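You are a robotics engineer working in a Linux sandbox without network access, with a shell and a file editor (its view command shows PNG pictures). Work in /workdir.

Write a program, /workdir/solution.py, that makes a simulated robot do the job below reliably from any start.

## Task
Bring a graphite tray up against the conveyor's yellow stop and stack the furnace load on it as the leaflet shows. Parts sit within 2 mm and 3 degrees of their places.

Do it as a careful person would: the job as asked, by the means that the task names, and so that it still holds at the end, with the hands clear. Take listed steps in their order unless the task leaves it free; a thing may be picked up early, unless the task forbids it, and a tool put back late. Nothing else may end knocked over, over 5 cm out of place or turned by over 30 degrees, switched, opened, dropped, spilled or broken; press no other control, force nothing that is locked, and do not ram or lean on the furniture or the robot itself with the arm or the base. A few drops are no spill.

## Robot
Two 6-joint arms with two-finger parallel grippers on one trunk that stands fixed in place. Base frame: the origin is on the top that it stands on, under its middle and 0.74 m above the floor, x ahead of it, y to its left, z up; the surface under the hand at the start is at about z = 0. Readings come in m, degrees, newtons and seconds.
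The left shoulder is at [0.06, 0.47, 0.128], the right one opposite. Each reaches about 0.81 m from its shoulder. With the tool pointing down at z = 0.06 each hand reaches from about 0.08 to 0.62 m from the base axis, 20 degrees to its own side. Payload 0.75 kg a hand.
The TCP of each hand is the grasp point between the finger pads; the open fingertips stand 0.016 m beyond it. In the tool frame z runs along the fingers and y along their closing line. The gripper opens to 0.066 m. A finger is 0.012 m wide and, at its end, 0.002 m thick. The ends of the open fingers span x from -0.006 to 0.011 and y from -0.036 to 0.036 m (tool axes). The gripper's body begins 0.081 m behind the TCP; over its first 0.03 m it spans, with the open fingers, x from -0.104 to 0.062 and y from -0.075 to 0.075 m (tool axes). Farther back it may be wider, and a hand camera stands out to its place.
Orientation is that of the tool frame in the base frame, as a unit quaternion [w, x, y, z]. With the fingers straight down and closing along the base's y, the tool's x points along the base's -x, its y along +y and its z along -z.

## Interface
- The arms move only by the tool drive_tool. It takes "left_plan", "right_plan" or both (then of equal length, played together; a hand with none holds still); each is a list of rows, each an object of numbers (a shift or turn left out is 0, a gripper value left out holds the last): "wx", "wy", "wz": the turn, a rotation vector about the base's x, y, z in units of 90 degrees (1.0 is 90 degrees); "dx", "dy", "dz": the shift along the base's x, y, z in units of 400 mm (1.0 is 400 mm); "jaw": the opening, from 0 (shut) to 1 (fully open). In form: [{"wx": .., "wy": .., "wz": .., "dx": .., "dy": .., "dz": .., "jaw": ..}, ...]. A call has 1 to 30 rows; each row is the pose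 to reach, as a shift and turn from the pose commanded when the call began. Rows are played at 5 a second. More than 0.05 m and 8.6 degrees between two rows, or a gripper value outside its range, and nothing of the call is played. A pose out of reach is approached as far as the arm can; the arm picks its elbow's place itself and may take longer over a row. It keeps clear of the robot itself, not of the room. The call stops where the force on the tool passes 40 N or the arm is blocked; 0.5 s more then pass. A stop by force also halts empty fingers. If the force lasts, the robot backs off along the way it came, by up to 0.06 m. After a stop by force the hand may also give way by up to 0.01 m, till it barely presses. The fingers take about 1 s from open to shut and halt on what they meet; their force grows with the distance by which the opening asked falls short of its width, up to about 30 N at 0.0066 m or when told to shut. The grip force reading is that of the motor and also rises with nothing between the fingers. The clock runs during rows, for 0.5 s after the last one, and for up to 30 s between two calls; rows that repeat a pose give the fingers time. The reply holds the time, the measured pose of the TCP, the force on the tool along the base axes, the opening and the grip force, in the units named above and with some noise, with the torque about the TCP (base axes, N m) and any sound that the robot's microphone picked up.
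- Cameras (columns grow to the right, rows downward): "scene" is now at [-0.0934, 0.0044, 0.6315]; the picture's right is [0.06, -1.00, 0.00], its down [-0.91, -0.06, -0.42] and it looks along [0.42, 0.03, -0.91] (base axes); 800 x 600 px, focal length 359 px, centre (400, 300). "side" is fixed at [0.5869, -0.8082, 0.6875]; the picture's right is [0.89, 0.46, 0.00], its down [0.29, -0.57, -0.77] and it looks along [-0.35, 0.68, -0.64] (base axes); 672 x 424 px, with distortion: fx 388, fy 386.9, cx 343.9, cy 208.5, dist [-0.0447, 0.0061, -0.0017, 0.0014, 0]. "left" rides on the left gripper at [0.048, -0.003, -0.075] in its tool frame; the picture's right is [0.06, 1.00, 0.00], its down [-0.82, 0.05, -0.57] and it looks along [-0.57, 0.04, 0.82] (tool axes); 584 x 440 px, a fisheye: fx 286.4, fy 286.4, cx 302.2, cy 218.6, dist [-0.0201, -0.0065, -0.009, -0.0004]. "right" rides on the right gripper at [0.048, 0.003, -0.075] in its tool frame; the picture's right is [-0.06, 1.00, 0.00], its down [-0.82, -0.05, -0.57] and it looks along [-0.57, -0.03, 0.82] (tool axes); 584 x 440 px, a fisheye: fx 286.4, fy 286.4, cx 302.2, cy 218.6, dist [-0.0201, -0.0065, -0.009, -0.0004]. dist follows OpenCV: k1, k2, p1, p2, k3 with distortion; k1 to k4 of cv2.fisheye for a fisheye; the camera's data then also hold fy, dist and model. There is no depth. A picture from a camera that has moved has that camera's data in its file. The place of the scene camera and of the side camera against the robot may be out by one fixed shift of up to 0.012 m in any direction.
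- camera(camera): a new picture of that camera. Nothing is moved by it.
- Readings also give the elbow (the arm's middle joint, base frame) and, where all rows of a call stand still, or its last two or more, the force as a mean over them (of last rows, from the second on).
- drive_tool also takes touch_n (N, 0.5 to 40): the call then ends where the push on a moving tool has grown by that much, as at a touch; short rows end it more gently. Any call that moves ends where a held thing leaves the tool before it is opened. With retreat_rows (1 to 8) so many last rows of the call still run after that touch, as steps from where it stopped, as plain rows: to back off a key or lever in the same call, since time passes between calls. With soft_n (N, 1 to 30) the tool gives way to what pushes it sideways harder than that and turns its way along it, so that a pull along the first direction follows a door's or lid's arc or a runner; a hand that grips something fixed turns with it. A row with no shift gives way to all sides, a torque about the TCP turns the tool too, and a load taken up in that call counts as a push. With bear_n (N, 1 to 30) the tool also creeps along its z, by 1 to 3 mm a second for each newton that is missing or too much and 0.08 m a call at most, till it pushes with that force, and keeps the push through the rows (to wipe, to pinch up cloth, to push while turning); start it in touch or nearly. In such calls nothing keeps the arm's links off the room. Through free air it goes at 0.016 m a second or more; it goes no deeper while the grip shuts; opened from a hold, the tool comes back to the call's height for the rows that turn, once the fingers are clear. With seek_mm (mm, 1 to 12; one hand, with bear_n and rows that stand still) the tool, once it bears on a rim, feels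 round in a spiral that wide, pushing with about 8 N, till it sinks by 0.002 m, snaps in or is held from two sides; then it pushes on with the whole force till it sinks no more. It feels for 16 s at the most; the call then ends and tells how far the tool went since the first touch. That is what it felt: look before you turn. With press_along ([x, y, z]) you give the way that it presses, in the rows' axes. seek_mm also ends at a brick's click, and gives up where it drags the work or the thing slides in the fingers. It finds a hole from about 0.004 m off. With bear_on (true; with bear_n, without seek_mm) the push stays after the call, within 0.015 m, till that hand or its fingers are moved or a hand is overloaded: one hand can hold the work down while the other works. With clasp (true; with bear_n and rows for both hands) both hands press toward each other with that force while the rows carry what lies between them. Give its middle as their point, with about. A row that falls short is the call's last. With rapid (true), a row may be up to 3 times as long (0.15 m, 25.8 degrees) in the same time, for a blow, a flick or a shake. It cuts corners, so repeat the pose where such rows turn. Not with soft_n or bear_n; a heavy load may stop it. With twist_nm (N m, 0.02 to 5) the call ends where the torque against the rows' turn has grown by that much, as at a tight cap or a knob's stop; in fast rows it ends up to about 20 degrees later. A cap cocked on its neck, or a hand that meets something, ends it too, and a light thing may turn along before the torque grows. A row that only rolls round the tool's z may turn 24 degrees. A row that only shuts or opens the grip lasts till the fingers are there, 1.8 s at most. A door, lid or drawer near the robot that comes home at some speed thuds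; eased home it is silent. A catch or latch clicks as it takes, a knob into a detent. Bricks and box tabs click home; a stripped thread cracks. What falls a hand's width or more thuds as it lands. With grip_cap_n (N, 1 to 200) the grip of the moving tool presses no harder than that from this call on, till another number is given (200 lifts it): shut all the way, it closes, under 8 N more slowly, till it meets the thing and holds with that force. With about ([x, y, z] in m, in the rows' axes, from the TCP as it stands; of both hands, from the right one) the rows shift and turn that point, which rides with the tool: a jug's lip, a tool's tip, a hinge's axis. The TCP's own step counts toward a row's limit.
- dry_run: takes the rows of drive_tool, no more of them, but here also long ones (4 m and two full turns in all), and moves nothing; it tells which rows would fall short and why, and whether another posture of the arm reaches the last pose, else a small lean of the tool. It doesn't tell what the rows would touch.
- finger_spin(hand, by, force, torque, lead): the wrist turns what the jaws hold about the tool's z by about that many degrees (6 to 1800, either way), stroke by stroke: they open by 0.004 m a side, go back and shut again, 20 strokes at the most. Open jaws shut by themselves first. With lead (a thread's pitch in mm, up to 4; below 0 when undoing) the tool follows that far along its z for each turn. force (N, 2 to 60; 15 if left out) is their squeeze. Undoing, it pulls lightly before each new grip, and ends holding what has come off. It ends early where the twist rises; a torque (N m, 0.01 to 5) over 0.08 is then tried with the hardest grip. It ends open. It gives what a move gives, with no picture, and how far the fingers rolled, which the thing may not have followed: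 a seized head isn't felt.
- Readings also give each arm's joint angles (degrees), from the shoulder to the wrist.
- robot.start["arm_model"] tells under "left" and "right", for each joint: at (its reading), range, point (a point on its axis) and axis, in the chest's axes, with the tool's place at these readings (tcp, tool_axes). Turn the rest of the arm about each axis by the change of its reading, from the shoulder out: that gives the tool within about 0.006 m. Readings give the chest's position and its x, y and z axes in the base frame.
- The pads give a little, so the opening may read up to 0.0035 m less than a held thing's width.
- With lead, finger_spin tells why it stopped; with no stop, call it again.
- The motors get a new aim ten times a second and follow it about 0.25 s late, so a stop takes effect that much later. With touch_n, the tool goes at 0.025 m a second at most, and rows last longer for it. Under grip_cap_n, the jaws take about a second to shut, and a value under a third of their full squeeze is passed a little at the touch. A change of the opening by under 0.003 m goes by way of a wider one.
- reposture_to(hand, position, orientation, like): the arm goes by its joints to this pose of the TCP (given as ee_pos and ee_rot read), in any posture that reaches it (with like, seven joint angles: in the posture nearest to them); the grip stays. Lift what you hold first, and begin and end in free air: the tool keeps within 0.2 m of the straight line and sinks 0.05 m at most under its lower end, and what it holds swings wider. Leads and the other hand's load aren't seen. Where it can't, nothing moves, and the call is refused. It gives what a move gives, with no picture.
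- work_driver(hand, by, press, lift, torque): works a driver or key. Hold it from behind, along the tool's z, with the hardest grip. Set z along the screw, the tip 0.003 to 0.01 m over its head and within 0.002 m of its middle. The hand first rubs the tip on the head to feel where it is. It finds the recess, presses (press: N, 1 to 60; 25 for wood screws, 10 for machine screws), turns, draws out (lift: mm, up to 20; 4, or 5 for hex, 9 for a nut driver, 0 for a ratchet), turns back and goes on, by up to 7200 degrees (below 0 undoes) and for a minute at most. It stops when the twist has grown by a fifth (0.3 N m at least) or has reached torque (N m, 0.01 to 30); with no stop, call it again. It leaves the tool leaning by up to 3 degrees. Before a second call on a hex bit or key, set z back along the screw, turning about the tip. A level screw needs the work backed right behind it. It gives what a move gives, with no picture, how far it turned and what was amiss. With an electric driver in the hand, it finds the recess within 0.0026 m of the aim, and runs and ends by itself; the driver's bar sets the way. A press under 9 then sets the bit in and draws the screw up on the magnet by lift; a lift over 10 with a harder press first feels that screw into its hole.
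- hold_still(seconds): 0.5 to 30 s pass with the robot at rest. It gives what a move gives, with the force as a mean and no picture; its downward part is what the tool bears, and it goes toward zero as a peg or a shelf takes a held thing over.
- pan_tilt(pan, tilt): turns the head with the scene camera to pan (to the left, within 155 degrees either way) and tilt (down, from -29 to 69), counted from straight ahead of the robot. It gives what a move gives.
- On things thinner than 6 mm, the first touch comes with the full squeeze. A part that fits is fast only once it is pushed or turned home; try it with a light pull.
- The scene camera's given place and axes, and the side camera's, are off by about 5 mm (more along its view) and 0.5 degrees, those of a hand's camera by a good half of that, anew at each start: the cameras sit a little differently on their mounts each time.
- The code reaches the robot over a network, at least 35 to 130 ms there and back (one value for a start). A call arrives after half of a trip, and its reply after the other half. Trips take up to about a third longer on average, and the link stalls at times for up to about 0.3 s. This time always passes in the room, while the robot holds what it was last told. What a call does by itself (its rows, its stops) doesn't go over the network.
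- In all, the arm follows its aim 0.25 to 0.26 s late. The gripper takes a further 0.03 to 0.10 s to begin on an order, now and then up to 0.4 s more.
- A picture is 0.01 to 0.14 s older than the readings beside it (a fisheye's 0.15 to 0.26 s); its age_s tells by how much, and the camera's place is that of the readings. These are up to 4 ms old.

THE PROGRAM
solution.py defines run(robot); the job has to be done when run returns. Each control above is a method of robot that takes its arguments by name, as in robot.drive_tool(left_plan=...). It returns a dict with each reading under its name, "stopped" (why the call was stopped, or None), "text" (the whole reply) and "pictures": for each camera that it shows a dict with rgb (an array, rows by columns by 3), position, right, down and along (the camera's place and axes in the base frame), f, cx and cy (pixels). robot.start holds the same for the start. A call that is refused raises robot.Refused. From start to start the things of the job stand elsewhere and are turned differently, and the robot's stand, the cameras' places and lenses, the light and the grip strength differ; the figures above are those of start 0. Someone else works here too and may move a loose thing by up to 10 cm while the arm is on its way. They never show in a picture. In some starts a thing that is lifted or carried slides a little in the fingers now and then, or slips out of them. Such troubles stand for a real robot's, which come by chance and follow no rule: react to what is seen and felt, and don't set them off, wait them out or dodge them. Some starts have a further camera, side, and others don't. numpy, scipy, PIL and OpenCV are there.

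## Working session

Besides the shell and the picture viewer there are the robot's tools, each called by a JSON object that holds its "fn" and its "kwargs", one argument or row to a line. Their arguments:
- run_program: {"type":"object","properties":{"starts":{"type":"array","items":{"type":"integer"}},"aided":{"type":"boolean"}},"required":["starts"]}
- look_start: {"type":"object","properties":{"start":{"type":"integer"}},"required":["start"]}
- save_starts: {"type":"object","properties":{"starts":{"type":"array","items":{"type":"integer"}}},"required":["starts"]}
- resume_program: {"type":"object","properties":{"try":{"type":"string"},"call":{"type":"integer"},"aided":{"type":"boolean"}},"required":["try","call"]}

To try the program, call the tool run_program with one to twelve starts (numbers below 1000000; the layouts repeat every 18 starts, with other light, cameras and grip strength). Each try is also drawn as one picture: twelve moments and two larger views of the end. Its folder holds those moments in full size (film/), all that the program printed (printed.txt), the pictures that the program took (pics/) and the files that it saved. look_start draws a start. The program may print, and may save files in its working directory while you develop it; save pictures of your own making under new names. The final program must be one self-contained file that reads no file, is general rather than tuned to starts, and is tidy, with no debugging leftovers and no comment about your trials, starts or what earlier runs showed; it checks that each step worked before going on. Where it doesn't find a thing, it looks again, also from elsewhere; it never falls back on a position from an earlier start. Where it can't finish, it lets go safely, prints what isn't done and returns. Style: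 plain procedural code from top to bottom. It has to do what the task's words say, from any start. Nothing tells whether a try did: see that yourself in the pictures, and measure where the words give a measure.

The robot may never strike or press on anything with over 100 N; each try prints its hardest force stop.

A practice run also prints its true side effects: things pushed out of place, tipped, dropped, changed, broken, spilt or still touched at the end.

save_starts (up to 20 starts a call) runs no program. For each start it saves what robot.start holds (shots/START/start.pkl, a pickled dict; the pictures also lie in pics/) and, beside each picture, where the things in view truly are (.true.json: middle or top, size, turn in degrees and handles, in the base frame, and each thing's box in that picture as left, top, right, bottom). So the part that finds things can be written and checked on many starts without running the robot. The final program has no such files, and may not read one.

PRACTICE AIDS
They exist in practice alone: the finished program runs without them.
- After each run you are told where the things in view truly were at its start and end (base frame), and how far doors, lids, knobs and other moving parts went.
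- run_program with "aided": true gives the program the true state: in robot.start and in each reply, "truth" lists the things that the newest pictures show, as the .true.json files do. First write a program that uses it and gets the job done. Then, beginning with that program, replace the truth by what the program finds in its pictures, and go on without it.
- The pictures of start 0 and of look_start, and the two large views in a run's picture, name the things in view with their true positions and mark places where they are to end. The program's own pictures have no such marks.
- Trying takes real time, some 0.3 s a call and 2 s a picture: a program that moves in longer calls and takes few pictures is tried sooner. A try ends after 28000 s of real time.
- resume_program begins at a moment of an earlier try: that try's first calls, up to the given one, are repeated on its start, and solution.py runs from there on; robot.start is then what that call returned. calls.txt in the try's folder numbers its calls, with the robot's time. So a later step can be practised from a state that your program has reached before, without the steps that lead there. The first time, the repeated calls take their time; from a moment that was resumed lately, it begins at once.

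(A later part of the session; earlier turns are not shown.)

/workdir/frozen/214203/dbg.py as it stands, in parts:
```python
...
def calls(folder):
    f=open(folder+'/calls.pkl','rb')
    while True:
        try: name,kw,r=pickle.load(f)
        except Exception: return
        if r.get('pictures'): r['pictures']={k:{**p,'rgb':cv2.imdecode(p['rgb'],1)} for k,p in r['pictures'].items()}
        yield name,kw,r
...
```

{"fn": "run_program", "kwargs": {
  "starts": [1,2,4,5],
  "aided": true
}}

```text
start 1: the program ran to its end; ended at 1190 s after 551 calls; force stops 0; side effects: none; picture: runs/010_start1/film.png
truly, at the start (base frame, m): pocketed graphite tray middle [0.301, 0.131, 0.06], turned -90.0 degrees; pocketed graphite tray middle [0.3, 0.398, 0.06], turned -91.0 degrees; thick iron ring middle [0.111, -0.181, 0.007], turned -156.0 degrees; flanged iron bush middle [0.407, -0.139, 0.011], turned -103.0 degrees; thick iron ring middle [0.227, -0.298, 0.007], turned 14.0 degrees; flanged iron bush middle [0.553, -0.199, 0.011], turned -36.0 degrees; thick iron ring middle [0.164, -0.341, 0.007], turned 158.0 degrees; flanged iron bush middle [0.141, -0.079, 0.011], turned 13.0 degrees; thick iron ring middle [0.339, -0.176, 0.007], turned -91.0 degrees; flanged iron bush middle [0.43, -0.28, 0.011], turned 25.0 degrees; thick iron ring middle [0.251, -0.242, 0.007], turned -174.0 degrees; flanged iron bush middle [0.42, -0.014, 0.011], turned -117.0 degrees; thick iron ring middle [0.322, -0.251, 0.007], turned -130.0 degrees; flanged iron bush middle [0.174, -0.401, 0.011], turned -168.0 degrees; ceramic post middle [0.378, -0.302, 0.02], turned 89.0 degrees; ceramic post middle [0.323, -0.437, 0.02], turned 31.0 degrees
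truly, at the end (base frame, m): pocketed graphite tray middle [0.3, 0.037, 0.06], turned -90.0 degrees; pocketed graphite tray middle [0.301, 0.037, 0.098], turned -90.0 degrees; thick iron ring middle [0.349, 0.095, 0.057], turned -164.0 degrees; flanged iron bush middle [0.253, 0.037, 0.099], turned -149.0 degrees; thick iron ring middle [0.251, -0.022, 0.057], turned 23.0 degrees; flanged iron bush middle [0.494, -0.142, 0.012], turned 146.0 degrees; flanged iron bush middle [0.349, 0.094, 0.099], turned 55.0 degrees; thick iron ring middle [0.349, 0.038, 0.057], turned -90.0 degrees; flanged iron bush middle [0.348, 0.036, 0.099], turned 62.0 degrees; thick iron ring middle [0.252, 0.094, 0.057], turned -151.0 degrees; flanged iron bush middle [0.253, 0.095, 0.099], turned -45.0 degrees; thick iron ring middle [0.348, -0.023, 0.057], turned -108.0 degrees; flanged iron bush middle [0.348, -0.021, 0.099], turned 118.0 degrees; ceramic post middle [0.235, -0.067, 0.07], turned 136.0 degrees; ceramic post middle [0.366, 0.141, 0.07], turned 145.0 degrees; ceramic post middle [0.366, -0.068, 0.07], turned -54.0 degrees
    raise Setback(f"the {arm.name} arm has no clear way")
main.Setback: the left arm has no clear way

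start 2: the program ran to its end; ended at 1278 s after 573 calls; force stops 0; side effects: none; picture: runs/010_start2/film.png
truly, at the start (base frame, m): pocketed graphite tray middle [0.3, 0.115, 0.06], turned -89.0 degrees; pocketed graphite tray middle [0.3, 0.398, 0.06], turned -91.0 degrees; thick iron ring middle [0.164, -0.165, 0.007], turned -174.0 degrees; flanged iron bush middle [0.571, -0.225, 0.011], turned -143.0 degrees; thick iron ring middle [0.127, -0.242, 0.007], turned -179.0 degrees; flanged iron bush middle [0.292, -0.408, 0.011], turned 163.0 degrees; thick iron ring middle [0.26, -0.287, 0.007], turned -168.0 degrees; flanged iron bush middle [0.521, -0.304, 0.011], turned 30.0 degrees; thick iron ring middle [0.387, -0.189, 0.007], turned -68.0 degrees; flanged iron bush middle [0.349, -0.49, 0.011], turned -112.0 degrees; thick iron ring middle [0.295, -0.159, 0.007], turned -37.0 degrees; flanged iron bush middle [0.548, -0.125, 0.011], turned -28.0 degrees; thick iron ring middle [0.466, -0.341, 0.007], turned 75.0 degrees; flanged iron bush middle [0.094, -0.145, 0.011], turned 109.0 degrees; ceramic post middle [0.245, -0.129, 0.02], turned -69.0 degrees; ceramic post middle [0.392, -0.138, 0.02], turned 55.0 degrees
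truly, at the end (base frame, m): pocketed graphite tray middle [0.301, 0.031, 0.06], turned -90.0 degrees; pocketed graphite tray middle [0.301, 0.031, 0.098], turned -90.0 degrees; thick iron ring middle [0.349, -0.027, 0.057], turned 180.0 degrees; flanged iron bush middle [0.254, -0.027, 0.099], turned -97.0 degrees; thick iron ring middle [0.253, 0.089, 0.057], turned 173.0 degrees; flanged iron bush middle [0.254, 0.031, 0.099], turned -146.0 degrees; thick iron ring middle [0.349, 0.031, 0.057], turned -160.0 degrees; flanged iron bush middle [0.35, 0.032, 0.099], turned 67.0 degrees; thick iron ring middle [0.252, -0.028, 0.057], turned -53.0 degrees; flanged iron bush middle [0.351, -0.027, 0.1], turned -48.0 degrees; thick iron ring middle [0.349, 0.09, 0.057], turned -15.0 degrees; flanged iron bush middle [0.253, 0.089, 0.099], turned 3.0 degrees; thick iron ring middle [0.254, 0.03, 0.057], turned 121.0 degrees; flanged iron bush middle [0.348, 0.09, 0.099], turned 132.0 degrees; ceramic post middle [0.235, -0.073, 0.07], turned -83.0 degrees; ceramic post middle [0.235, 0.135, 0.07], turned 43.0 degrees
[573 1278s] travel right [ 340.3 -470.   220. ] q [ -1. -93.  96.   2.  90.  -4.] miss [-0.12 -0.43 -0.14  0.1   0.04  0.  ]
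[573 1278s] DONE

start 4: the program ran to its end; ended at 175 s after 65 calls; force stops 0; side effects: none; picture: runs/010_start4/film.png
truly, at the start (base frame, m): pocketed graphite tray middle [0.3, 0.165, 0.06], turned -89.0 degrees; pocketed graphite tray middle [0.3, 0.448, 0.06], turned -91.0 degrees; thick iron ring middle [0.226, -0.187, 0.007], turned 127.0 degrees; flanged iron bush middle [0.408, -0.176, 0.011], turned -10.0 degrees; thick iron ring middle [0.106, -0.076, 0.007], turned -85.0 degrees; flanged iron bush middle [0.429, -0.242, 0.011], turned 94.0 degrees; thick iron ring middle [0.109, -0.269, 0.007], turned 20.0 degrees; flanged iron bush middle [0.322, -0.391, 0.011], turned 65.0 degrees; thick iron ring middle [0.327, -0.088, 0.007], turned 112.0 degrees; flanged iron bush middle [0.484, -0.035, 0.011], turned 13.0 degrees; thick iron ring middle [0.347, -0.21, 0.007], turned -175.0 degrees; flanged iron bush middle [0.324, -0.445, 0.011], turned -178.0 degrees; thick iron ring middle [0.283, -0.158, 0.007], turned 35.0 degrees; flanged iron bush middle [0.479, -0.098, 0.011], turned -55.0 degrees; ceramic post middle [0.478, -0.409, 0.02], turned 112.0 degrees; ceramic post middle [0.164, 0.018, 0.02], turned -38.0 degrees
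truly, at the end (base frame, m): pocketed graphite tray middle [0.3, 0.165, 0.06], turned -89.0 degrees; pocketed graphite tray middle [0.3, 0.448, 0.06], turned -91.0 degrees; thick iron ring middle [0.226, -0.187, 0.007], turned 127.0 degrees; flanged iron bush middle [0.408, -0.176, 0.011], turned -10.0 degrees; thick iron ring middle [0.106, -0.076, 0.007], turned -85.0 degrees; flanged iron bush middle [0.429, -0.242, 0.011], turned 94.0 degrees; thick iron ring middle [0.109, -0.269, 0.007], turned 20.0 degrees; flanged iron bush middle [0.322, -0.391, 0.011], turned 65.0 degrees; thick iron ring middle [0.327, -0.088, 0.007], turned 112.0 degrees; flanged iron bush middle [0.484, -0.035, 0.011], turned 13.0 degrees; thick iron ring middle [0.347, -0.21, 0.007], turned -175.0 degrees; flanged iron bush middle [0.324, -0.445, 0.011], turned -178.0 degrees; thick iron ring middle [0.283, -0.158, 0.007], turned 35.0 degrees; flanged iron bush middle [0.479, -0.098, 0.011], turned -55.0 degrees; ceramic post middle [0.478, -0.409, 0.02], turned 112.0 degrees; ceramic post middle [0.164, 0.018, 0.02], turned -38.0 degrees
    raise Setback(f"the {arm.name} arm has no clear way")
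main.Setback: the left arm has no clear way

start 5: the program ran to its end; ended at 1007 s after 470 calls; force stops 0; side effects: none; picture: runs/010_start5/film.png
truly, at the start (base frame, m): pocketed graphite tray middle [0.3, 0.065, 0.06], turned -89.0 degrees; pocketed graphite tray middle [0.3, 0.348, 0.06], turned -91.0 degrees; thick iron ring middle [0.135, -0.171, 0.007], turned -69.0 degrees; flanged iron bush middle [0.414, -0.27, 0.011], turned 44.0 degrees; thick iron ring middle [0.168, -0.284, 0.007], turned -144.0 degrees; flanged iron bush middle [0.551, -0.516, 0.011], turned 25.0 degrees; thick iron ring middle [0.133, -0.347, 0.007], turned -61.0 degrees; flanged iron bush middle [0.438, -0.382, 0.011], turned 80.0 degrees; thick iron ring middle [0.259, -0.202, 0.007], turned -161.0 degrees; flanged iron bush middle [0.433, 0.05, 0.011], turned 90.0 degrees; thick iron ring middle [0.302, -0.267, 0.007], turned 154.0 degrees; flanged iron bush middle [0.1, -0.049, 0.011], turned 160.0 degrees; thick iron ring middle [0.298, -0.388, 0.007], turned 29.0 degrees; flanged iron bush middle [0.202, -0.355, 0.011], turned 108.0 degrees; ceramic post middle [0.233, -0.536, 0.02], turned -36.0 degrees; ceramic post middle [0.309, -0.471, 0.02], turned -60.0 degrees
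truly, at the end (base frame, m): pocketed graphite tray middle [0.301, -0.02, 0.06], turned -90.0 degrees; pocketed graphite tray middle [0.301, -0.02, 0.098], turned -90.0 degrees; thick iron ring middle [0.35, 0.038, 0.057], turned -83.0 degrees; flanged iron bush middle [0.35, 0.039, 0.099], turned 74.0 degrees; thick iron ring middle [0.348, -0.021, 0.057], turned -151.0 degrees; flanged iron bush middle [0.348, -0.02, 0.099], turned 89.0 degrees; thick iron ring middle [0.35, -0.079, 0.057], turned -68.0 degrees; flanged iron bush middle [0.252, 0.037, 0.099], turned 135.0 degrees; thick iron ring middle [0.254, -0.077, 0.057], turned 168.0 degrees; flanged iron bush middle [0.447, 0.133, 0.011], turned 70.0 degrees; thick iron ring middle [0.252, -0.022, 0.057], turned -169.0 degrees; flanged iron bush middle [0.1, -0.049, 0.011], turned 160.0 degrees; thick iron ring middle [0.253, 0.038, 0.057], turned 82.0 degrees; flanged iron bush middle [0.252, -0.019, 0.099], turned 143.0 degrees; ceramic post middle [0.235, -0.125, 0.07], turned 62.0 degrees; ceramic post middle [0.235, 0.083, 0.07], turned 7.0 degrees
    raise Setback(f"the {arm.name} arm has no clear way")
main.Setback: the left arm has no clear way
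```

```bash
cd /workdir; for s in 1 2; do echo == $s; grep -E "tray|SIGHT|guided|TRAY" runs/010_start$s/log.txt | cut -c1-170; done; python - <<'E'
import dbg
for s in (1,2,5):
    last=None;o=[]
    for i,(n,kw,r) in enumerate(dbg.calls(f'runs/010_start{s}')):
        T=r.get('truth')
        if T and n=='camera':
            T=T if isinstance(T,list) else T['things']
            c=[tuple(x['centre']) for x in T if 'tray' in x['name'] and x['centre'][1]<0.2 and x['centre'][2]<0.07]
            if c and c!=last: o.append((i,c[0][:2])); last=c
    print(s,o)
E
```

```text
== 1
[68 159s] CLOSED tray 13.7 28.8 grip [ 0.49  0.   21.56] [ 0. -0. -1.]
[69 161s] guided [-2.2   2.69 -9.93] [ 1.02  0.92 -0.34] bias [-0.08 -1.49 -0.76  0.16  0.15 -0.07]
[70 163s] guided [-0.15 -0.2  -1.99] [ 0.24  0.24 -0.02] bias [-0.08 -1.75 -0.66  0.2   0.08 -0.1 ]
[71 167s] guided [0.5  0.8  4.28] [-0.2  -0.48 -0.24] bias [-0.04 -1.32 -0.79 -0.03  0.07 -0.19]
[72 167s] SIGHT [ 1.02 11.93 26.45] [-0.18 -0.58 -0.16] grip [-0.5  -0.73 24.51] ([0.301, 0.041, 0.086], 1, -90.0)
[81 191s] LOWERED tray [ 1.07  0.9  -0.89] lean [0.2  0.44] F [-2.6, 3.5, 3.2]
[83 194s] SIGHT [ 2.22  0.73 -0.21] [0.29 0.58 0.22] grip [-0.37 -0.33 24.46] ([0.302, 0.029, 0.06], 0, -90.0)
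[84 196s] guided [ -2.05   0.8  -11.57] [ 1.25  0.62 -0.1 ] bias [ 0.12 -1.98 -0.58 -0.15 -0.06  0.11]
[85 196s] SIGHT [-1.91  8.3   3.42] [0.24 0.9  0.07] grip [-0.75 -0.09 23.71] ([0.298, 0.038, 0.063], 0, -90.0)
[89 206s] LOWERED tray [ 0.26 -0.09  0.02] lean [0.22 0.69] F [-1.3, 2.3, 4.0]
[91 209s] SIGHT [-1.1   0.64  0.11] [0.23 0.8  0.24] grip [-0.43  0.14 23.95] ([0.299, 0.029, 0.06], 0, -90.0)
[92 211s] guided [ 0.67  0.87 -7.68] [0.79 0.44 0.16] bias [-0.07 -2.07 -0.58 -0.05 -0.02  0.1 ]
[93 211s] SIGHT [0.98 8.75 6.96] [ 0.37  0.15 -0.03] grip [-0.43  0.57 23.81] ([0.301, 0.038, 0.067], 0, -90.0)
[102 236s] LOWERED tray [ 1.99  1.52 -1.18] lean [-0.08  0.39] F [-0.7, 0.7, 16.4]
[104 238s] SIGHT [ 3.29  0.51 -0.26] [0.16 0.43 0.1 ] grip [-0.18  0.42 22.93] ([0.303, 0.029, 0.06], 0, -90.0)
[105 240s] guided [ -1.66   2.17 -14.84] [ 1.44  0.66 -0.37] bias [ 0.16 -1.45 -0.55 -0.27 -0.24  0.19]
[106 240s] SIGHT [-1.52  9.86  0.21] [0.24 0.88 0.18] grip [-0.41  0.61 22.52] ([0.299, 0.039, 0.06], 0, -90.0)
[109 248s] LOWERED tray [0.18 0.08 0.05] lean [0.15 0.51] F [-4.9, 8.4, 1.2]
[111 250s] SIGHT [-1.66  0.64 -0.52] [0.01 0.52 0.2 ] grip [-0.13  0.68 23.06] ([0.298, 0.029, 0.06], 0, -90.0)
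[112 253s] guided [ 0.12  0.76 -7.86] [0.64 0.57 0.12] bias [-0.07 -2.11 -0.54  0.01 -0.08 -0.03]
[117 258s] TRAY SET [  0.63 129.    53.3 ] [0.36 0.19 0.07] ([0.3, 0.037, 0.06], 0, -90.0)
[389 843s] CLOSED tray 13.7 28.7 grip [ 0.62  0.   22.03] [ 0.01 -0.   -1.  ]
[390 846s] guided [-1.69  0.36 -1.56] [0.35 0.13 0.07] bias [ 0.13 -0.76 -0.66 -0.1   0.17  0.31]
[391 850s] guided [-1.02  0.9  -1.5 ] [ 0.11  0.31 -0.16] bias [ 0.05 -0.82 -0.82 -0.11  0.16  0.12]
[393 861s] guided [-0.95  0.18 -3.56] [ 0.4   0.45 -0.23] bias [ 0.04 -1.11 -0.83  0.03  0.06 -0.05]
[394 861s] SIGHT [-0.36  1.18 28.47] [ 0.41  0.4  -0.11] grip [ 0.77 -0.37 24.26] ([0.3, 0.038, 0.125], 0, -90.0)
[395 863s] guided [ 0.51 -0.29  2.05] [ 0.1  -0.11  0.07] bias [ 0.06 -1.19 -0.42 -0.07 -0.3   0.03]
[396 863s] SIGHT [ 0.64 -0.12 22.11] [ 0.08 -0.05 -0.01] grip [ 1.06 -0.19 24.25] ([0.3, 0.037, 0.06], 0, -90.0)
[400 874s] LOWERED tray [0.09 0.29 1.08] lean [ 0.19 -0.19] F [-3.3, 6.3, 2.4]
[401 874s] SIGHT [-0.13 -0.18  1.57] [ 0.28  0.09 -0.  ] grip [ 0.75 -0.47 24.66] ([0.3, 0.037, 0.06], 0, -90.0)
[406 880s] TRAY SET [  0.54 129.79  90.94] [ 0.01  0.18 -0.01] ([0.3, 0.037, 0.06], 0, -90.0)
== 2
[48 119s] CLOSED tray 13.9 32.9 grip [ 0.12  0.   21.76] [ 0.01 -0.   -1.  ]
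[49 121s] guided [-1.51  2.3  -9.62] [ 1.41  1.02 -0.17] bias [-0.02 -1.5  -0.61  0.   -0.07 -0.32]
[50 123s] guided [-1.16  0.05 -1.81] [0.3  0.2  0.01] bias [ 0.06 -1.66 -0.61  0.   -0.15 -0.23]
[51 126s] guided [-0.06 -0.09  3.3 ] [-0.26 -0.12  0.47] bias [ 0.07 -1.41 -0.59  0.01 -0.23  0.1 ]
[52 126s] SIGHT [ 0.53 10.82 25.4 ] [-0.37 -0.3   0.64] grip [-0.9  -0.25 24.03] ([0.3, 0.04, 0.085], 1, -89.0)
[60 148s] LOWERED tray [-0.38  0.1  -0.41] lean [-0.25  0.34] F [-0.8, 1.4, 2.8]
[62 150s] SIGHT [ 1.73  0.54 -0.38] [0.12 0.33 0.11] grip [-0.53  0.16 24.63] ([0.302, 0.029, 0.06], 0, -90.0)
[63 153s] guided [-0.41  1.53 -8.97] [1.07 0.68 0.  ] bias [-0.04 -2.12 -0.53  0.02 -0.28 -0.21]
[64 153s] SIGHT [-0.12  9.31  5.46] [0.49 0.38 0.11] grip [-0.68  0.67 24.54] ([0.3, 0.038, 0.066], 0, -90.0)
[68 164s] LOWERED tray [ 0.35 -0.41 -0.73] lean [-0.13  0.4 ] F [1.8, -3.1, 5.5]
[70 166s] SIGHT [ 0.45  0.56 -0.14] [0.07 0.52 0.08] grip [-0.61  0.39 24.57] ([0.3, 0.029, 0.06], 0, -90.0)
[75 171s] TRAY SET [  0.47 122.53  52.51] [-0.21  0.27  0.02] ([0.3, 0.029, 0.06], 0, -90.0)
[371 827s] CLOSED tray 13.8 33.0 grip [ 1.23  0.   21.89] [-0. -0. -1.]
[372 829s] guided [-1.52  0.28 -0.61] [0.17 0.36 0.26] bias [ 0.05 -0.81 -0.58 -0.15  0.01  0.29]
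[373 833s] guided [-1.09 -0.01 -1.1 ] [-0.15  0.22 -0.47] bias [-0.03 -0.8  -0.74  0.    0.05 -0.16]
[375 844s] guided [-1.02  0.73 -5.18] [0.25 0.4  0.05] bias [-0.06 -0.92 -1.24  0.17  0.38 -0.15]
[376 844s] SIGHT [-0.09  0.68 27.76] [0.38 0.08 0.29] grip [-0.06 -0.12 24.36] ([0.301, 0.031, 0.06], 0, -90.0)
[377 846s] guided [-0.55 -0.59  0.97] [ 0.14 -0.    0.02] bias [ 0.02 -1.02 -0.93  0.12  0.09 -0.05]
[378 846s] SIGHT [-0.91 -0.46 21.01] [0.09 0.03 0.1 ] grip [ 0.5   0.05 24.2 ] ([0.3, 0.03, 0.117], 0, -90.0)
[382 858s] LOWERED tray [0.37 0.22 5.9 ] lean [0.12 0.46] F [-3.6, 5.7, 4.4]
[383 858s] SIGHT [0.24 0.24 0.93] [0.33 0.02 0.37] grip [ 0.43  0.11 29.27] ([0.301, 0.03, 0.098], 0, -90.0)
[388 863s] TRAY SET [  1.47 123.76  91.11] [0.21 0.   0.2 ] ([0.301, 0.03, 0.098], 0, -90.0)
1 [(5, (0.301, 0.131)), (83, (0.302, 0.029)), (85, (0.298, 0.038)), (91, (0.299, 0.029)), (93, (0.301, 0.038)), (104, (0.303, 0.029)), (106, (0.299, 0.039)), (111, (0.298, 0.029)), (116, (0.3, 0.037)), (188, (0.301, 0.037)), (213, (0.3, 0.037))]
2 [(5, (0.3, 0.115)), (62, (0.302, 0.029)), (64, (0.3, 0.038)), (70, (0.3, 0.029)), (103, (0.301, 0.03)), (140, (0.301, 0.031))]
5 [(5, (0.3, 0.065)), (64, (0.301, -0.021)), (68, (0.301, -0.02))]
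```

```bash
cd /workdir; for s in 1 4 5; do echo == $s; grep -n -E "SETBACK|ASIDE" runs/010_start$s/log.txt | cut -c1-170; grep -v -E "^ |Traceback" runs/010_start$s/log.txt | tail -12 | cut -c1-170;  grep -E "^  File.*main.py" runs/010_start$s/log.txt | awk '{printf "%s ",$NF}'; echo; done
```

```text
== 1
63:[57 136s] ASIDE
113:[127 287s] SETBACK the right hand missed the ring
118:[130 293s] SETBACK the ring is no longer where it was
245:[290 627s] ASIDE
394:[474 1032s] SETBACK the right arm was stopped (stopped in row 15 (right hand): the held thing left the tool; the commanded pose is now the measured one)
444:[534 1150s] SETBACK no bush can be gripped
[547 1182s] travel right [ 217.5  -524.68  198.57] q [ -23. -105.  111.    5.  101.   -6.] miss [ 0.28 -0.84 -0.15  0.2  -0.21 -0.3 ]
[548 1182s] photo right False [0.   0.81] [ 0 77] {} 
[548 1182s] parts bbbbbppppprrrrrr
[549 1186s] travel right [ 340.2 -470.   220. ] q [ -3. -94.  96.   4.  89.  -7.] miss [-0.   -0.6   0.3   0.01 -0.02 -0.37]
[550 1190s] travel left [400.56 146.54 188.55] q [-46. -51.  47.   5.  98.  28.] miss [-0.15 -0.21  0.76  0.01 -0.62  0.06]
[551 1190s] photo left True [0.93 0.82 0.88] [209  76 101] {0: (([  0.61, 129.31,  90.34]), ([-0.08,  0.25, -0.16]))} 
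[551 1190s] parts bbbbbppppprrrrrr
main.Setback: no bush can be gripped

During handling of the above exception, another exception occurred:

main.Setback: the left arm has no clear way
fill seek_parts look_at go travel 
== 4
[58 154s] travel left [ 97.31 280.98 203.66] q [-78. -89. 102.   3. 110.   0.] miss [-0.17  0.56  0.36 -0.07  0.13 -0.3 ]
[59 154s] photo left True [0.93 0.76 0.71] [227  77  45] {} 
[59 154s] parts bbbbbbppprrrrr
[60 160s] travel left [340.  470.2 220. ] q [ -1. -93.  97.   3.  88.   0.] miss [0.16 0.29 0.47 0.17 0.09 0.28]
[61 163s] travel right [ 545.97 -471.73  185.75] q [  1. -53.  49.  -3.  95.   9.] miss [-0.17  1.15  0.33 -0.07  0.25  0.07]
[62 163s] photo right False [0.   0.79] [ 0 77] {} 
[62 163s] parts bbbbbbppprrrrr
[63 167s] travel right [ 340.  -469.8  220. ] q [  2. -94.  96.  -3.  89.   8.] miss [ 0.16  0.94 -0.21  0.11  0.18 -0.05]
[64 174s] travel left [-27.45 192.59 201.75] q [-105.  -82.   90.   -1.   99.  -14.] miss [-0.12  0.9   0.03  0.06  0.22  0.08]
[65 174s] photo left True [0.88 0.76] [85 77] {} 
[65 174s] parts bbbbbbppprrrrr
main.Setback: the left arm has no clear way
seek_parts look_at go travel 
== 5
54:[43 109s] SETBACK the bush is no longer where it was
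380:[445 942s] SETBACK no bush can be gripped
[466 1000s] travel right [ 183.75 -221.35  204.26] q [ 63. -83.  89.   2.  99.  -1.] miss [-0.08 -0.36  0.09 -0.11  0.01 -0.03]
[467 1000s] photo right True [0.92 0.79 0.76] [201  78 178] {1: (([  0.39, 124.21,  90.27]), ([0.25, 0.34, 0.01]))} 
[467 1000s] parts bbbbpppprrrrrrr
[468 1004s] travel right [ 340. -470.  220.] q [ -2. -93.  95.   3.  88.  -3.] miss [-0.28 -0.26 -0.3   0.3   0.18 -0.11]
[469 1007s] travel left [532.17 385.57 185.16] q [-11. -54.  52.   2.  90.  -0.] miss [-0.12 -0.77  0.13 -0.05 -0.23 -0.11]
[470 1007s] photo left False [0.   0.73] [ 0 77] {} 
[470 1007s] parts bbbbpppprrrrrrr
main.Setback: no bush can be gripped

During handling of the above exception, another exception occurred:

main.Setback: the left arm has no clear way
fill seek_parts look_at go travel 
```

```bash
cd /workdir; grep -h -E "LOWERED (ring|post|bush)|SEATED" runs/010_start[125]/log.txt | sed -E 's/^\[[0-9]+ [0-9]+s\] //; s/lean.*//; s/sight//; s/match//; s/\(\[[-0-9.]+, [-0-9.]+, //; s/\], / t/; s/, -?[0-9.]+\)//; s/ +/ /g' | awk '/LOWERED/{sub(/LOWERED [a-z]+ /,"");a=a $0} /SEATED/{sub(/SEATED\? /,""); print a "->" $0; a=""}' | cut -c1-190
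```

```text
[-0.76 -0.68 -1.96] [ 0.88 -0.38 1.14] ->ring [48. 58.] 1.00 0.91 [ 0.52 -0.21 0.98] [0.02 0.45] 0.057 t0
[-0.15 -0.27 0.99] ->ring [-48. 58.] 1.00 0.87 [-0.54 -0.9 1.26] [0.53 0.24] 0.057 t0
[0.42 0.13 0.86] ->ring [48. 0.] 1.00 0.94 [ 0.14 -0.02 1.27] [0.37 0.65] 0.057 t0
[0.19 0.01 1.33] [-0.52 -0.79 1.48] [0.71 0.11 1.48] [-0.47 -0.26 1.25] [-0.58 -0.71 0.81] ->ring [-48. 0.] 1.00 0.94 [-0.43 0.28 1.5 ] [0.21 0.4 ] 0.057 t0
[ 0.07 -0.31 0.34] ->ring [ 48. -58.] 1.00 0.85 [-0.6 -0.98 -0.2 ] [-0.49 -0.23] 0.057 t0
[-0.18 0.67 0.84] ->ring [-48. -58.] 0.87 0.86 [-0.37 -0.24 -0.14] [-2.39 -0.44] 0.057 t0
[-0.12 -0.67 0.41] [ 0.52 -0. -0.45] ->post [ 66. 104.] 1.00 0.86 [ 0.29 -0.02 0.09] [ 0.56 -0.03] 0.07 t0
[ 0.03 -0.64 -0.18] ->post [-66. 104.] 0.85 0.91 [-1.5 -0.92 -0.1 ] [-0.34 -0.37] None
[0.4 0.37 0.78] ->post [ 66. -104.] 1.00 0.90 [-0.21 0.64 1.14] [-0.23 -0.14] None
[0.73 0.54 1.6 ] [ 0.95 -0.12 1.02] ->post [ -66. -104.] 1.00 0.89 [ 0.63 -0.07 1.5 ] [0.27 0.13] 0.07 t0
[-0.1 -0.04 1.87] [-0.34 -0.08 1.48] [-0.29 0.29 1.4 ] [ 0.44 -0.33 1.06] ->bush [48. 58.] 1.00 0.83 [ 0.85 -1.1 -0.47] [ 0. -0.03] 0.099 t0
[-0.06 -0.01 0.92] ->bush [-48. 58.] 1.00 0.78 [-0.18 -0.64 1.34] [-0.54 -1.12] 0.099 t0
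[-0.54 -0.21 0.9 ] ->bush [48. 0.] 1.00 0.79 [-0.55 0.06 1.28] [-1.95 -2.09] 0.099 t0
[-0. 0.07 -0.43] ->bush [-48. 0.] 1.00 0.83 [0. 0.36 1.16] [-1.52 -0.86] 0.099 t0
[-0.38 -0.01 -0.57] ->bush [ 48. -58.] 1.00 0.86 [-0.71 0.29 -0.59] [-0.35 -0.18] 0.099 t0
[0.58 0.84 0.96] ->ring [48. 58.] 1.00 0.92 [-0.24 -0.12 1.59] [0. 0.2] 0.057 t0
[-0.36 0.04 1.06] ->ring [-48. 58.] 1.00 0.89 [-0.55 -0.17 1.06] [ 0.25 -0.06] 0.057 t0
[0.5 0.96 1.79] [ 0.04 -0.22 0.99] ->ring [48. 0.] 1.00 0.93 [-0.23 -0.46 0.98] [0.17 0.29] 0.057 t0
[ 0.67 -0.58 1.07] ->ring [-48. 0.] 1.00 0.84 [ 0.05 -1.02 1.49] [0.55 0.11] 0.057 t0
[-0.27 -0.26 0.5 ] ->ring [ 48. -58.] 1.00 0.91 [-0.53 -0.09 1.05] [-0.88 1.09] 0.057 t0
[-0.61 -0.85 0.66] ->ring [-48. -58.] 0.70 0.86 [-0.74 -1.07 0.42] [0.71 0.89] 0.057 t0
[-0.15 0.47 -0.17] [0.43 0.67 1.26] [1.04 0.54 0.97] ->post [ 66. 104.] 1.00 0.74 [0.38 0.53 1.45] [-0.36 0.26] None
[0.19 0.15 1.26] [-0.35 0.34 1.44] [0.42 0.07 1.31] [ 0.56 -0.04 1.35] [-0.45 0.04 1.26] ->post [-66. 104.] 1.00 0.87 [-0.02 0.54 0.82] [-0.49 -0.61] 0.07 t0
[ 0.51 -0.45 3.18] [-0.4 -0.36 3.33] [-1.2 0.84 0. ] ->post [ 66. -104.] 1.00 0.88 [-0.8 0.97 0.75] [-0.41 -0.53] None
[-0.53 0.18 1.09] ->post [ -66. -104.] 1.00 0.91 [-0.42 -0.01 1.42] [-0.01 0.06] 0.07 t0
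[0.04 0.46 0.59] ->bush [48. 58.] 1.00 0.81 [-0.5 0.94 0.49] [-1.17 1.32] 0.099 t0
[0.16 0.44 1.19] ->bush [-48. 58.] 1.00 0.83 [-0.3 -0.18 1.82] [-0.16 -0.67] 0.099 t0
[ 0.57 -0.45 1.41] [0.31 0.08 1.89] [0.83 0.47 1.73] [0.4 0.39 1.61] [0.3 0.23 1.48] ->bush [48. 0.] 1.00 0.85 [0.41 1. 1.04] [-1.36 -1.03] 0.099 t0
[ 0.03 -0.31 1.58] [0.36 0.09 0.85] ->bush [-48. 0.] 1.00 0.79 [0.8 1.15 0.29] [-0.65 -0.79] 0.099 t0
[-0.02 -0.11 1.59] [0.63 0.58 4.19] [-0.3 0.13 1.39] [-0.3 -0.38 1.64] [ 0.31 -0.1 1.81] ->bush [ 48. -58.] 0.86 0.89 [3. 0.04 1.36] [-6.65 0.8 ] 0.1 t6
[0.02 0.26 0.77] ->bush [-48. -58.] 1.00 0.81 [0.08 0.07 1.13] [ 0.09 -0.92] 0.099 t0
[ 0.11 -0.09 1.23] [ 0.11 -0.44 0.92] ->ring [48. 58.] 1.00 0.88 [0.19 0.01 1.12] [0.39 0.1 ] 0.057 t0
[ 0.05 -0.14 1.29] [ 0.18 -0.24 0.79] ->ring [-48. 58.] 1.00 0.89 [-0.1 -0.12 1.01] [0.14 0.06] 0.057 t0
[-0.49 -0.9 -0.09] ->ring [48. 0.] 1.00 0.83 [-0.97 -1.12 0.34] [-0.27 -0.73] 0.057 t0
[-0.13 -1.2 0.21] ->ring [-48. 0.] 0.77 0.88 [-1.03 -0.86 -0.12] [-0.81 -2.24] 0.057 t0
[0.35 0.09 0.91] ->ring [ 48. -58.] 1.00 0.82 [ 0.48 0.11 -1.02] [ 1.28 -0.48] 0.057 t0
[0.7 0.85 1.77] [0.4 0.24 1.17] ->ring [-48. -58.] 1.00 0.90 [0.62 0.8 1.44] [0.28 0.55] 0.057 t0
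[0.91 0.1 0.46] ->post [ 66. 104.] 1.00 0.86 [ 0.4 -0.93 0.99] [-0.88 -1.19] None
[ 0.49 -0.47 0.61] ->post [-66. 104.] 1.00 0.82 [ 0.44 -0.44 1.28] [-0.28 -0.99] 0.07 t0
[-0.46 0.58 -0.39] ->post [ 66. -104.] 1.00 0.86 [-0.54 0.55 1.14] [-0.53 -0.2 ] None
[-0.08 -0.11 0.61] ->post [ -66. -104.] 1.00 0.85 [-0.55 -0.3 1.83] [ 0.58 -0.03] 0.07 t0
[0.58 0.68 1.08] ->bush [48. 58.] 1.00 0.80 [0.45 0.4 1.62] [-0.41 -0.83] 0.099 t0
[ 0.3 -0.4 0.19] ->bush [-48. 58.] 1.00 0.78 [-0.1 -0.84 0.43] [-1.35 -1.59] 0.099 t0
[-0.05 -0.34 2.98] [0.26 0.37 2.45] [-0.43 -0.48 2.72] [0.31 0.11 1.42] [-0.15 -0.85 2.22] ->bush [48. 0.] 1.00 0.87 [-0.62 0.06 0.48] [-0.2 -0.3] 0.099 t0
[-0.14 -0.32 1.18] ->bush [-48. 0.] 0.96 0.86 [-0.28 0.85 -0.02] [-0.75 0.12] 0.099 t0
```

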